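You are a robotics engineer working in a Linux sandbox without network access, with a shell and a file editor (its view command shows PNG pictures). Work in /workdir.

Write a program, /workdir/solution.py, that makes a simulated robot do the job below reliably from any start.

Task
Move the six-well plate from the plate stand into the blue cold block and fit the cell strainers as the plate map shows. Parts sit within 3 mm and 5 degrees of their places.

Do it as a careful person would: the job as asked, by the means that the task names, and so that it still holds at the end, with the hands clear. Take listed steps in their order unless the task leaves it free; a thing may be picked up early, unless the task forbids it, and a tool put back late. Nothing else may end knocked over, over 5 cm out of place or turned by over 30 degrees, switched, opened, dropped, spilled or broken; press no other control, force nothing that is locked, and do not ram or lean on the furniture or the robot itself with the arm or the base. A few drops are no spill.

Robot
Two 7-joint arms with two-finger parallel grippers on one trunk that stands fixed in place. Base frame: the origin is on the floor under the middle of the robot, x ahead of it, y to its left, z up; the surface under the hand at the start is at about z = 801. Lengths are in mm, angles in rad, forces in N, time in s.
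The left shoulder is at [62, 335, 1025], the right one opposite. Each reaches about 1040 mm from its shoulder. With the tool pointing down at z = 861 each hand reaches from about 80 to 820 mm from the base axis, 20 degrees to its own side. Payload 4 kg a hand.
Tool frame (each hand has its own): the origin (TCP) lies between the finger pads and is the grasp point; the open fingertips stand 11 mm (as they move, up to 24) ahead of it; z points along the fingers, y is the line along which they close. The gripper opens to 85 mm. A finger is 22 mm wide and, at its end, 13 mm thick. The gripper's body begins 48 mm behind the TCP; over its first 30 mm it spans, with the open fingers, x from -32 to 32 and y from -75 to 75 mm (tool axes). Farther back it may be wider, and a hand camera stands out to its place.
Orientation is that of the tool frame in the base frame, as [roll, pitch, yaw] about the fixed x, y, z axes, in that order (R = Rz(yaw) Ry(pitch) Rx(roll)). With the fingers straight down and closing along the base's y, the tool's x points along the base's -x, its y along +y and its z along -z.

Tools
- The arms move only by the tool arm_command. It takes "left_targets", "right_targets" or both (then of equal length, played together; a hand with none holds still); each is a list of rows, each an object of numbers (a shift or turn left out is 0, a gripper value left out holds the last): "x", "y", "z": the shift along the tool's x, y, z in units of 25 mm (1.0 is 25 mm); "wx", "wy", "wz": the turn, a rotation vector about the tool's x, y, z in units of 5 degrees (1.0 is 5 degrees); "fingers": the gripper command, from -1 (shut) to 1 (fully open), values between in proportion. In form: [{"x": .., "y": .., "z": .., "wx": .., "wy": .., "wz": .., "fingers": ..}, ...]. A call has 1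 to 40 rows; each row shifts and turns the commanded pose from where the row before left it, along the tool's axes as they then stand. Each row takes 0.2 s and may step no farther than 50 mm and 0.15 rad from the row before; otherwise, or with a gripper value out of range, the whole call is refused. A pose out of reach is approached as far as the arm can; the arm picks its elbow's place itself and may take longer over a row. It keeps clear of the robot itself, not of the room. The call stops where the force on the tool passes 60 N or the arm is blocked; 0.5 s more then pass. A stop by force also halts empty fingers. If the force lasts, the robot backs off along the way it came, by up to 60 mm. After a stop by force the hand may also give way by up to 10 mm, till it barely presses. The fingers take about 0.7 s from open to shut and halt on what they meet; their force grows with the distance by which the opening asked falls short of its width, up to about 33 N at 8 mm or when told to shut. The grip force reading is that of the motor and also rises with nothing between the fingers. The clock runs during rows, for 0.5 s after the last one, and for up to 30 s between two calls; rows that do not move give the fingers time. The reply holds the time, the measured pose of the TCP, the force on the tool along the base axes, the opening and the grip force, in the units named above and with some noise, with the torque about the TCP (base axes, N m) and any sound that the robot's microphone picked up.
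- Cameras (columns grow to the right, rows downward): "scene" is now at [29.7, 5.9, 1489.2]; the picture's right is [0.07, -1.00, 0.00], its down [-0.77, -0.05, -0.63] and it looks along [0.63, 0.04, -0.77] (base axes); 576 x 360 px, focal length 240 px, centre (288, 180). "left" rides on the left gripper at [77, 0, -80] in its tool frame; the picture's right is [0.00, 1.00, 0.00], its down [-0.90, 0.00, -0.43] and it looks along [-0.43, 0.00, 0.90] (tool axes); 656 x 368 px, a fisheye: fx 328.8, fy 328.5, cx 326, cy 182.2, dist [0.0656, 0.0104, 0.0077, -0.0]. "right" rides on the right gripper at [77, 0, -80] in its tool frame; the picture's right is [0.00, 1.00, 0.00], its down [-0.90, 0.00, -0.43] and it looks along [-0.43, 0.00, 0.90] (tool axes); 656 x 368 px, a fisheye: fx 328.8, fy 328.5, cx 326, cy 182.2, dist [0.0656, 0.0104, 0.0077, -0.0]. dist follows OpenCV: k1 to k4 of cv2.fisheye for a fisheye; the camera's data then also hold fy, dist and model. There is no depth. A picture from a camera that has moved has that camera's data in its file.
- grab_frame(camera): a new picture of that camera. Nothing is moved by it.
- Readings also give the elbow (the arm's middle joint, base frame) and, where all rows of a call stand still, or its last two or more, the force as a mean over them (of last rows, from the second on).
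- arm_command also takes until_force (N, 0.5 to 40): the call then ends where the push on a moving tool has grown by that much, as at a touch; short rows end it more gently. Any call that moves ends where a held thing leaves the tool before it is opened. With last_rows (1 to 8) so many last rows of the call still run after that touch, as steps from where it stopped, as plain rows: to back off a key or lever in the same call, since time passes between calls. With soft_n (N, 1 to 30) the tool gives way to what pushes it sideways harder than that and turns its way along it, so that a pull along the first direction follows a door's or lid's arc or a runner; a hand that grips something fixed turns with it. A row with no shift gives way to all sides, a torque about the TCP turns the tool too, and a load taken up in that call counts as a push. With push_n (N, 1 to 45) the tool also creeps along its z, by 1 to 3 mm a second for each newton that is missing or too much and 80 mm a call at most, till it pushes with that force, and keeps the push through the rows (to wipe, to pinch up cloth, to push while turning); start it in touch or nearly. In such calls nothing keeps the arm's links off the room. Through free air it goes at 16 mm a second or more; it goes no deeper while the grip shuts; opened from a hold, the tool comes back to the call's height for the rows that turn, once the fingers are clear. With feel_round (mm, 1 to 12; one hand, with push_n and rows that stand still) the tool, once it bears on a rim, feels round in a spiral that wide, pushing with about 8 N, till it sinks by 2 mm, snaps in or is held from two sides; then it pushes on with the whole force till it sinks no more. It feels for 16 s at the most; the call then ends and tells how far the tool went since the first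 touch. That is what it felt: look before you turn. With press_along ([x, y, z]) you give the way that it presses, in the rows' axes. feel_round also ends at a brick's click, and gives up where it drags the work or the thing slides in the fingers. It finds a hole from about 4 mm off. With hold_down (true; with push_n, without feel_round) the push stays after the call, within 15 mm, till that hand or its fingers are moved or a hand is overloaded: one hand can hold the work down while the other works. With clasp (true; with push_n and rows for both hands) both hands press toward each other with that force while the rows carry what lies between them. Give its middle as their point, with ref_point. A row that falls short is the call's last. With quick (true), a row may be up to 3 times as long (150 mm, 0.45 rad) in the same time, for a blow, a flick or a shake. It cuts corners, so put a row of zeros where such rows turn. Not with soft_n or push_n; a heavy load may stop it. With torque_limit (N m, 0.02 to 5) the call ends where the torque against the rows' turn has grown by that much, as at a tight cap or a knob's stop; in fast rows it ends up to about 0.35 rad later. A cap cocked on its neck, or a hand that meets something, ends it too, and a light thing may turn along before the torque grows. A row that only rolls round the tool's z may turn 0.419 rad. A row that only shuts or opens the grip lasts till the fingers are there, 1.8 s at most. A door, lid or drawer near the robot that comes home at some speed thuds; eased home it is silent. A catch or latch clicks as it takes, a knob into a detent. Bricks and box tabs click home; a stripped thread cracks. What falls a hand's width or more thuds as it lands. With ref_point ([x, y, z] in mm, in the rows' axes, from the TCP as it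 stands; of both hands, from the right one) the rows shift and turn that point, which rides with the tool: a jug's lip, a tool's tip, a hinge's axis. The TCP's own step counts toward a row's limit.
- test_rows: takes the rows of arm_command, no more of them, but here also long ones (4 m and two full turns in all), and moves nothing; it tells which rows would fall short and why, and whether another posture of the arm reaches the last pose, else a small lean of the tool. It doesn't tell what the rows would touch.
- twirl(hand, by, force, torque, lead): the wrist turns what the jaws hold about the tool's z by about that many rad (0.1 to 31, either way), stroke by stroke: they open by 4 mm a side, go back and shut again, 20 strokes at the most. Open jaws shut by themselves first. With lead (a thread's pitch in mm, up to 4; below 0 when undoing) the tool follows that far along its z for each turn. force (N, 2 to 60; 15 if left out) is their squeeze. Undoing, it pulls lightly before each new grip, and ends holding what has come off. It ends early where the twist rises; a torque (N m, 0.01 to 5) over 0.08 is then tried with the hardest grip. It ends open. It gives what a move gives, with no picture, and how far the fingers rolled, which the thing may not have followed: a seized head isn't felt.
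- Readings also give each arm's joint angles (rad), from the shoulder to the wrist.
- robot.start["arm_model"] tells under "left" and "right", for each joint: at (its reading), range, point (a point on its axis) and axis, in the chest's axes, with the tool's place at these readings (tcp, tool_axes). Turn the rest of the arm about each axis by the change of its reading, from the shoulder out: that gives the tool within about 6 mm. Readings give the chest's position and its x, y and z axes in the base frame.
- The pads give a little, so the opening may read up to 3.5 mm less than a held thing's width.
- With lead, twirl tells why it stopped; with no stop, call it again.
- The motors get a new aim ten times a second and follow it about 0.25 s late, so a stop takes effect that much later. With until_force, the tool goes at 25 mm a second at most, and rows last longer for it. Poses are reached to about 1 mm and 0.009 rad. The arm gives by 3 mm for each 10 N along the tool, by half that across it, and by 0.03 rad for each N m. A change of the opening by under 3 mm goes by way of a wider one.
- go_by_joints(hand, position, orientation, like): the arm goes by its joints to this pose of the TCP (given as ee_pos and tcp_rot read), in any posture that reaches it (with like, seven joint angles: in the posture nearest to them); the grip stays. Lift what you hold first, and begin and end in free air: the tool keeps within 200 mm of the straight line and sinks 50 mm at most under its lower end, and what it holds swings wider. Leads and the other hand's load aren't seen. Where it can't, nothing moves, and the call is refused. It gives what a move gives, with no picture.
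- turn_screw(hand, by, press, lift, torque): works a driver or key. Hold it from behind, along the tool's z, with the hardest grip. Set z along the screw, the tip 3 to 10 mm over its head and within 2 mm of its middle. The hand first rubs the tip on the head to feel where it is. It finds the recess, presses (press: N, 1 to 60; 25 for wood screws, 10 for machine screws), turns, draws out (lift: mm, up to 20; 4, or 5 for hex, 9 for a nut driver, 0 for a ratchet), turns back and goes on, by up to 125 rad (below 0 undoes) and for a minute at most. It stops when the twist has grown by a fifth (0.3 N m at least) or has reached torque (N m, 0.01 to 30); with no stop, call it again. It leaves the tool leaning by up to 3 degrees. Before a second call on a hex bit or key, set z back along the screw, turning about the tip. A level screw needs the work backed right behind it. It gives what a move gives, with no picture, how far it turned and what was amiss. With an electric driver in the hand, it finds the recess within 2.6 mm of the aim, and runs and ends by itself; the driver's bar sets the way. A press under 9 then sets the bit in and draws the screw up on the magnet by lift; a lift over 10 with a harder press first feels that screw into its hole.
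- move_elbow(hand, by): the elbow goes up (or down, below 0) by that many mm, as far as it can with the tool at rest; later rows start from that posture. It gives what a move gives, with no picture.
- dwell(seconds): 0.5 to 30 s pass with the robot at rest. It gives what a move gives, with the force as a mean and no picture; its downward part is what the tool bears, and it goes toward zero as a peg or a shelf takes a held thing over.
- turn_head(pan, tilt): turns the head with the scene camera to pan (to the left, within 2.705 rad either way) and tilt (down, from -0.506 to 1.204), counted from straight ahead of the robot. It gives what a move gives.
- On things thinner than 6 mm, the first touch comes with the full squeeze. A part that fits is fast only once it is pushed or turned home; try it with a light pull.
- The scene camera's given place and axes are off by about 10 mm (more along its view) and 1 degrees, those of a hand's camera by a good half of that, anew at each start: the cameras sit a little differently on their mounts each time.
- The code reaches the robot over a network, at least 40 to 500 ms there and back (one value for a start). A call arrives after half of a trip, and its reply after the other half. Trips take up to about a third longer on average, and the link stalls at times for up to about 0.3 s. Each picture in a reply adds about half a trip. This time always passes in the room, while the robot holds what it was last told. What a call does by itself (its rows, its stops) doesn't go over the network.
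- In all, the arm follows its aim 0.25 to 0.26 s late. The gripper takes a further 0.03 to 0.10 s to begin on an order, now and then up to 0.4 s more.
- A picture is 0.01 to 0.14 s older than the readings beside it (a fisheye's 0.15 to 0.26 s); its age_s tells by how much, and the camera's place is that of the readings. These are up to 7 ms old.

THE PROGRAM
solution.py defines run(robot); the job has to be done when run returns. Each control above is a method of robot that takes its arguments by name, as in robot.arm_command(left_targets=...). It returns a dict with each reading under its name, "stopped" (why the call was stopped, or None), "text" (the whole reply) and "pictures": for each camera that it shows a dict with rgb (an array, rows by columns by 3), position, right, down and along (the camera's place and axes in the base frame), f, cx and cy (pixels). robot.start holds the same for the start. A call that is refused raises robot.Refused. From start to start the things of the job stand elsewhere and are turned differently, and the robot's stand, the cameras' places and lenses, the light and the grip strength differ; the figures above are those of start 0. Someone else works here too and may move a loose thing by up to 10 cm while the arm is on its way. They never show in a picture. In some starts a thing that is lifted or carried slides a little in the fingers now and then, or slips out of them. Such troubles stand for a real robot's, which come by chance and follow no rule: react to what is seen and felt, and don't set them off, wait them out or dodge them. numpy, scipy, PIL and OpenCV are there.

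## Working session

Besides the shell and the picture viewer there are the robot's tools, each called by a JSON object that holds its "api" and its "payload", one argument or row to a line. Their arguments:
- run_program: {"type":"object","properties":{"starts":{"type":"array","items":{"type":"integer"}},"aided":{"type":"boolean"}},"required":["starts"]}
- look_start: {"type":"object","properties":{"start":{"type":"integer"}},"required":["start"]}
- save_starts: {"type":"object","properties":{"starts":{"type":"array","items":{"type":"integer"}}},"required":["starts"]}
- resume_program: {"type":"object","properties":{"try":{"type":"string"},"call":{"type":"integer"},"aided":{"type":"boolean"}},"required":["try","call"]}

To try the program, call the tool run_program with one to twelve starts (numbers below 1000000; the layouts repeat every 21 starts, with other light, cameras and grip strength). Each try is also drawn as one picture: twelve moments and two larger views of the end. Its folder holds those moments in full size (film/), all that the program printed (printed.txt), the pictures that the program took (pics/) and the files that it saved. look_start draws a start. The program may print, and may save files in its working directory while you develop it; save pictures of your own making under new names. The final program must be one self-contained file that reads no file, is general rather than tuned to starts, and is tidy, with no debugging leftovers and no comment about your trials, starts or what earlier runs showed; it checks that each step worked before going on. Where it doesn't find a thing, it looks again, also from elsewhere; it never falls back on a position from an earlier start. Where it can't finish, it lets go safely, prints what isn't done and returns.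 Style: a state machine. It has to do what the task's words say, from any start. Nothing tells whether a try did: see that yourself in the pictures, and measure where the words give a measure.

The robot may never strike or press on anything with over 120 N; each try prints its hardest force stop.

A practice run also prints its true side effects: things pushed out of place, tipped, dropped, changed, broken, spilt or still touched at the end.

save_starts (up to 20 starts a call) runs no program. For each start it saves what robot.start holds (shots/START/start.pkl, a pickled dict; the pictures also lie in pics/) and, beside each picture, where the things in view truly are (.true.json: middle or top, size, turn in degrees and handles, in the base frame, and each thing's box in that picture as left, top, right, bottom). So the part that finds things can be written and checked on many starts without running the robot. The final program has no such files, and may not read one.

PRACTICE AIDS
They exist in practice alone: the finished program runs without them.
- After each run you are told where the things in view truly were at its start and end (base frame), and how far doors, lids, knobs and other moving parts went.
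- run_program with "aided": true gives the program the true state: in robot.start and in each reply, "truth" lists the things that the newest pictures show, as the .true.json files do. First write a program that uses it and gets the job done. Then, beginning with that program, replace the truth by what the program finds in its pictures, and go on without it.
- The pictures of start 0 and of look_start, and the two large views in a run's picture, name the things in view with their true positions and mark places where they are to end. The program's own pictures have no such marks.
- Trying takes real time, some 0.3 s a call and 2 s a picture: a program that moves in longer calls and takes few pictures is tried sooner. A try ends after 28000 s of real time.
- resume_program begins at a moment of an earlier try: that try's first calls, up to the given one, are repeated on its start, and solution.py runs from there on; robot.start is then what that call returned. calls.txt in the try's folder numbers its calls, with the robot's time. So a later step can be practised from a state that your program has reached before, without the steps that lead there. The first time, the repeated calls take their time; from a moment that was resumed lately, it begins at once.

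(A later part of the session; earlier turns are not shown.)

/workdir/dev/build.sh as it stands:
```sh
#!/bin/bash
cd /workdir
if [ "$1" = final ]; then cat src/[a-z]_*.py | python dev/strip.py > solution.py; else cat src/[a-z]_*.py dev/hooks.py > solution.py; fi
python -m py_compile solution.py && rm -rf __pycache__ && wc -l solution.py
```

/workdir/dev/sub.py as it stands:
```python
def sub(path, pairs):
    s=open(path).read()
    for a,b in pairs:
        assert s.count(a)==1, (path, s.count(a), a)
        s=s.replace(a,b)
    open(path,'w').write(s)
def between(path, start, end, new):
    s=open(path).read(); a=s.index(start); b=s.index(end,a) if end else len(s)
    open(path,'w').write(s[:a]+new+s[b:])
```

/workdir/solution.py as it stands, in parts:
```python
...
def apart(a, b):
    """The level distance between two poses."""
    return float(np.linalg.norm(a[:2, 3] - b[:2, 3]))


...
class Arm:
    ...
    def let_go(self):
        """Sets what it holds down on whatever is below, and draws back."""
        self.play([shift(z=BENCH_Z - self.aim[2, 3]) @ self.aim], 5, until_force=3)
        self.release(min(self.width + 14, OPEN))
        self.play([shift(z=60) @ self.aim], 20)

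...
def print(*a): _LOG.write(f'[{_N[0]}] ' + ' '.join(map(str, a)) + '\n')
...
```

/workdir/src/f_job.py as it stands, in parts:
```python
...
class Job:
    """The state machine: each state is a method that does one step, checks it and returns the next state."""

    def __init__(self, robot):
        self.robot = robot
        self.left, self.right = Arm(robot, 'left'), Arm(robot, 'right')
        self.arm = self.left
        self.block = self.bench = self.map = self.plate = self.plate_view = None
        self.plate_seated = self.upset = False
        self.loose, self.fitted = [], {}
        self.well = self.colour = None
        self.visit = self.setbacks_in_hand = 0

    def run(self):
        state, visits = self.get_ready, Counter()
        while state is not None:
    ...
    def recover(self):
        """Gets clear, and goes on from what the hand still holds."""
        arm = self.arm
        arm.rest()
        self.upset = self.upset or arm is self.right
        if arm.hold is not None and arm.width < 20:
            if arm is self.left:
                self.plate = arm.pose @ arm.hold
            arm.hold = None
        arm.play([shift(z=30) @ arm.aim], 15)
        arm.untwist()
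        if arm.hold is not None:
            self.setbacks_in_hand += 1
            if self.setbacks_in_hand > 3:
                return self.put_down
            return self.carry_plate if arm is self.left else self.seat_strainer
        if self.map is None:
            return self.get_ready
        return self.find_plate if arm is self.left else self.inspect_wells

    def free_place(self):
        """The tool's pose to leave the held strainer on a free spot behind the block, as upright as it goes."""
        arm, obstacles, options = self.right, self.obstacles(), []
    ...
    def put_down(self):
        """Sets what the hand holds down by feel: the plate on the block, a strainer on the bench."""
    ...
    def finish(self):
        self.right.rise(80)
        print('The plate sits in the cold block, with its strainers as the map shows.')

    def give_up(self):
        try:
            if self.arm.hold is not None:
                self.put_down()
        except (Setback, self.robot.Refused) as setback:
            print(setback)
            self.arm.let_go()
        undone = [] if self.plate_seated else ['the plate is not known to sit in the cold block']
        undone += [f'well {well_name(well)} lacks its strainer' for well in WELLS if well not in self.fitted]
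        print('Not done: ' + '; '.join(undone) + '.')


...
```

View /workdir/runs/019_start34/film.png

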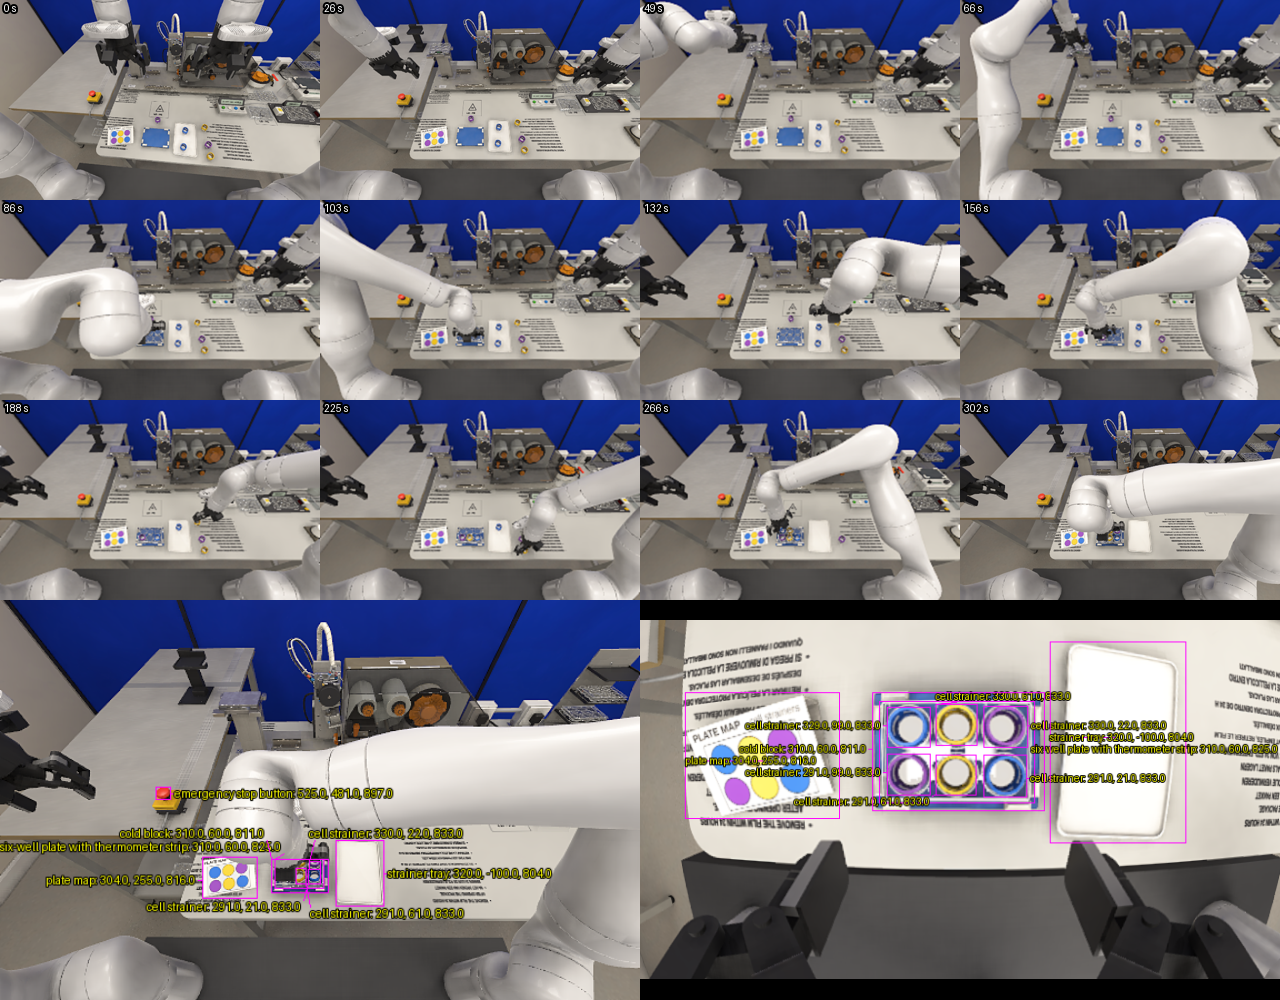

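```bash
cd /workdir && sed -n 1,75p runs/019_start34/log.txt | cut -c1-200
```

```text
[0] get ready
    pic 3 right t 9.20
    mount 0.94 [-0.2  6.8 -2.7 -0.1  0.4 -0. ]
    pic 6 left t 21.50
    mount 0.96 [-3.2  1.1  3.   0.2 -0.2  0. ]
[6] find block
    pic 8 scene t 25.40
    sight block Fit([307.5  55.  815. ] yaw 0.0 tilt 0.0 s=0.22)
    pic 11 left t 30.00
    sight block Fit([310.  60. 815.] yaw 0.0 tilt 0.0 s=0.30)
    block Fit([310.2  59.9 814.8] yaw 0.0 tilt 0.0 s=1.00)
[11] read map
    pic 14 left t 33.70
    pic 17 left t 36.70
[17] A1 blue, A2 yellow, A3 purple, B1 purple, B2 yellow, B3 blue
[17] find plate
    pic 21 left t 41.90
    sight plate Fit([ 794.4  259.4 1068.3] yaw 0.0 tilt 0.0 s=0.79) Fit([ 792.5  259.8 1069.9] yaw 0.1 tilt 0.0 s=0.78)
    pic 24 left t 49.90
    sight plate Fit([ 792.5  259.8 1069.9] yaw 0.0 tilt 0.0 s=0.80) Fit([ 793.3  260.  1069. ] yaw 0.1 tilt 0.2 s=0.83)
[24] take plate
    pic 28 left t 57.40
    plate Fit([ 793.3  260.2 1068.9] yaw 0.2 tilt 0.1 s=0.85) 0.90
    pic 31 left t 60.90
    plate Fit([ 793.   260.1 1069.2] yaw 0.1 tilt 0.1 s=0.81) 0.72
    lower left [  0.1   -0.18 -20.02] [-0.9   0.28  0.02]
    width 52.30
[34] carry plate
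    pic 38 left t 69.20
    plate in hand 0.76 [-1.4  0.2 -0.3 -0.1 -0.1  0. ] 52.30
[39] seat plate
    !! 40 arm_command stopped in row 1 (left hand): the held thing left the tool; the commanded pose is now the measured one ()
[40] the left arm was stopped: stopped in row 1 (left hand): the held thing left the tool; the commanded pose is now the measured one
[40] recover
[42] find plate
    pic 45 left t 80.60
    sight plate Fit([309.9  59.3 836.3] yaw 0.0 tilt 0.0 s=0.82) Fit([310.5  59.7 833.6] yaw 0.2 tilt 1.1 s=0.81)
    pic 48 left t 87.20
    sight plate Fit([310.5  59.7 833.6] yaw 0.0 tilt 0.0 s=0.71) Fit([310.4  59.3 834.1] yaw 0.1 tilt 1.1 s=0.66)
[48] take plate
    pic 51 left t 92.40
    plate Fit([310.   59.3 835.3] yaw 0.0 tilt 0.8 s=0.71) 0.79
    pic 54 left t 95.40
    plate Fit([309.7  59.3 835.2] yaw 0.1 tilt 0.2 s=0.75) 0.92
    lower left [  1.14  -0.59 -21.89] [ 1.06 -0.61  0.59]
    width 52.10
[57] carry plate
    pic 60 left t 103.00
    plate in hand 0.87 [ 0.1 -0.7 -0.3  0.   0.1 -0.1] 52.10
[61] seat plate
    pic 64 left t 106.90
    sight block Fit([310.2  59.9 815. ] yaw 0.0 tilt 0.0 s=0.25)
    block Fit([309.8  59.8 814.8] yaw 0.0 tilt 0.0 s=0.89)
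    plate in hand 0.82 [-0.   0.  -0.1  0.1  0.  -0. ] 52.10
    pic 67 left t 110.00
    plate in hand 0.89 [ 0.  -0.   0.1 -0.1 -0.1  0. ] 52.10
    block Fit([309.6  59.8 815.1] yaw 0.1 tilt 0.0 s=0.77) [-0.2  0.1  0.3 -0.  -0.   0.1]
    lower left [ -0.5   -1.78 -10.15] [ 0.6  -1.02  0.15]
[71] check plate
    pic 74 left t 117.70
    sight block Fit([309.8  59.8 815. ] yaw 0.0 tilt 0.0 s=0.23)
    block Fit([310.3  59.7 814.7] yaw 0.2 tilt 0.0 s=1.00)
    seated plate 0.88 [ 0.7 -0.7  0.2 -0.  -0.2 -0.1]
[74] inspect wells
    pic 79 right t 128.60
    sight block Fit([310.3  59.7 815. ] yaw 0.0 tilt 0.0 s=0.21)
    block Fit([309.5  59.5 815. ] yaw 0.1 tilt 0.0 s=1.00)
    seated plate 0.90 [ 0.8 -0.6 -0.1 -0.2  0.  -0. ]
[79] find strainers
    pic 82 right t 132.80
    near blue Fit([ 358.  -100.2  835.1] yaw 0.0 tilt 0.0 s=1.00)
    near blue Fit([265.7 -87.5 833.3] yaw -0.0 tilt 0.0 s=0.82)
    near yellow Fit([ 387.4 -209.4  832.3] yaw -0.0 tilt 0.0 s=0.88)
    near yellow Fit([ 233.5 -218.2  831.3] yaw -0.0 tilt 0.0 s=0.91)
    near purple Fit([414.3  59.  830.2] yaw -0.0 tilt 0.0 s=0.90)
```

```bash
cd /workdir && python - <<'E'
import sys,re,glob; sys.path.insert(0,'dev')
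from sub import *
sub('src/f_job.py',[
('''    """The state machine: each state is a method that does one step, checks it and returns the next state."""
''','''    """The state machine: each state is a method that does one step, checks it and returns the next state.

    get_ready > find_block > read_map > find_plate > take_plate > carry_plate > seat_plate > check_plate, then for
    each well inspect_wells > find_strainers > take_strainer > seat_strainer, and at last inspect_wells > finish.
    A setback leads to recover, and a state that is entered too often to give_up.
    """
'''),
('''        if self.map is None:
            return self.get_ready
        return self.find_plate if arm is self.left else self.inspect_wells
''','''        if self.map is None:
            return self.get_ready
        if arm is self.right:
            return self.inspect_wells
        return self.check_plate if self.plate is not None and apart(self.plate, self.block) < 30 else self.find_plate
'''),
('''        try:
            if self.arm.hold is not None:
                self.put_down()
        except (Setback, self.robot.Refused) as setback:
            print(setback)
            self.arm.let_go()
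''','''        for way_to_let_go in (self.put_down, self.arm.let_go):
            try:
                if self.arm.hold is not None:
                    way_to_let_go()
            except (Setback, self.robot.Refused) as setback:
                print(setback)
'''),
])
E
cat > dev/strip.py <<'E'
import sys,re
s=''.join(l for l in sys.stdin if not re.match(r'\s*dbg\(', l))
# even spacing round the section rules
def rule(m):
    name=m[1]; return '\n\n\n# '+'-'*(117-len(name))+' '+name+'\n\n'
s=re.sub(r'\n+# -{20,} ([^\n]*)\n+', rule, s)
s=re.sub(r'(# -{20,} [^\n]*\n\n)(def |class )', r'\1\n\2', s)
sys.stdout.write(s.rstrip('\n')+'\n')
E
cat > dev/lint.py <<'E'
import ast,re,sys,collections
s=open('/workdir/solution.py').read(); t=ast.parse(s)
words=collections.Counter(re.findall(r'[A-Za-z_]\w*',s))
for n in ast.walk(t):
    if isinstance(n,(ast.FunctionDef,ast.ClassDef)) and words[n.name]<2: print('unused def',n.name)
    if isinstance(n,ast.FunctionDef):
        st={x.id for x in ast.walk(n) if isinstance(x,ast.Name) and isinstance(x.ctx,ast.Store)}|{a.arg for a in n.args.args}
        ld={x.id for x in ast.walk(n) if isinstance(x,ast.Name) and isinstance(x.ctx,ast.Load)}
        for v in st-ld-{'_','self'}: print('unused local',n.name,v)
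    if isinstance(n,ast.Attribute) and isinstance(n.ctx,ast.Store) and words[n.attr]<2: print('unused attr',n.attr)
for n in t.body:
    if isinstance(n,ast.Assign):
        for x in n.targets:
            if isinstance(x,ast.Name) and words[x.id]<2: print('unused const',x.id)
import builtins
defined=set(dir(builtins))|{x.id for x in ast.walk(t) if isinstance(x,ast.Name) and isinstance(x.ctx,ast.Store)}|{n.name for n in ast.walk(t) if isinstance(n,(ast.FunctionDef,ast.ClassDef))}|{a.arg for a in ast.walk(t) if isinstance(a,ast.arg)}|{(a.asname or a.name) for a in ast.walk(t) if isinstance(a,ast.alias)}|{n.name for n in ast.walk(t) if isinstance(n,ast.ExceptHandler)}
for x in ast.walk(t):
    if isinstance(x,ast.Name) and x.id not in defined: print('undefined',x.id,x.lineno)
for i,l in enumerate(s.split('\n')):
    if len(l)>120: print('long',i+1)
E
dev/build.sh final && python dev/lint.py; grep -n "dbg\|open(" solution.py; grep -n -B2 -A3 "^# ---" solution.py | head -60
```

```text
1303 solution.py
16-
17-
18:# ----------------------------------------------------------------------------------------------------------- dimensions
19-
20-BENCH_Z = 800.0
21-UP = np.array([0.0, 0.0, 1.0])
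--
34-
35-
36:# ------------------------------------------------------------------------------------------------------------- geometry
37-
38-
39-def frame(position=(0, 0, 0), rotation=np.eye(3)):
--
102-
103-
104:# ------------------------------------------------------------------------------------------------------------- pictures
105-
106-
107-def sample(image, pixels):
--
199-
200-
201:# ----------------------------------------------------------------------------------------------------- fitting outlines
202-
203-# An outline has a row for each of its points: the point, its tangent and the way in which the image rises there.
204-Fit = namedtuple('Fit', 'pose support')
--
291-
292-
293:# ----------------------------------------------------------------------------------------------------- the hand cameras
294-
295-
296-def finger_edges():
--
341-
342-
343:# -------------------------------------------------------------------------------------------------- the block and plate
344-
345-WELLS = [(row, column) for row in (1, -1) for column in (1, 0, -1)]
346-PATTERN_HALF = 96.0
--
434-
435-
436:# ------------------------------------------------------------------------------------------------ the strainers and map
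437-
438-Strainer = namedtuple('Strainer', 'colour pose')
439-PlateMap = namedtuple('PlateMap', 'pose colours')
--
557-
558-
559:# ------------------------------------------------------------------------------------------------------------- the arms
560-
561-
562-class Setback(Exception):
--
763-
764-
765:# ------------------------------------------------------------------------------------------------------------ the grips
766-
```

```bash
cd /workdir && python - <<'E'
import sys; sys.path.insert(0,'dev')
from sub import *
sub('src/f_job.py',[
('''        if arm.hold is not None and arm.width < 20:
            if arm is self.left:
''','''        lost = arm.hold is not None and arm.width < 20
        if lost:
            if arm is self.left:
'''),
("if self.plate is not None and apart(self.plate, self.block) < 30 else","if lost and apart(self.plate, self.block) < 30 else"),
])
E
dev/build.sh final && python dev/lint.py; cp solution.py dev/final_a.py
```

```text
1304 solution.py
```

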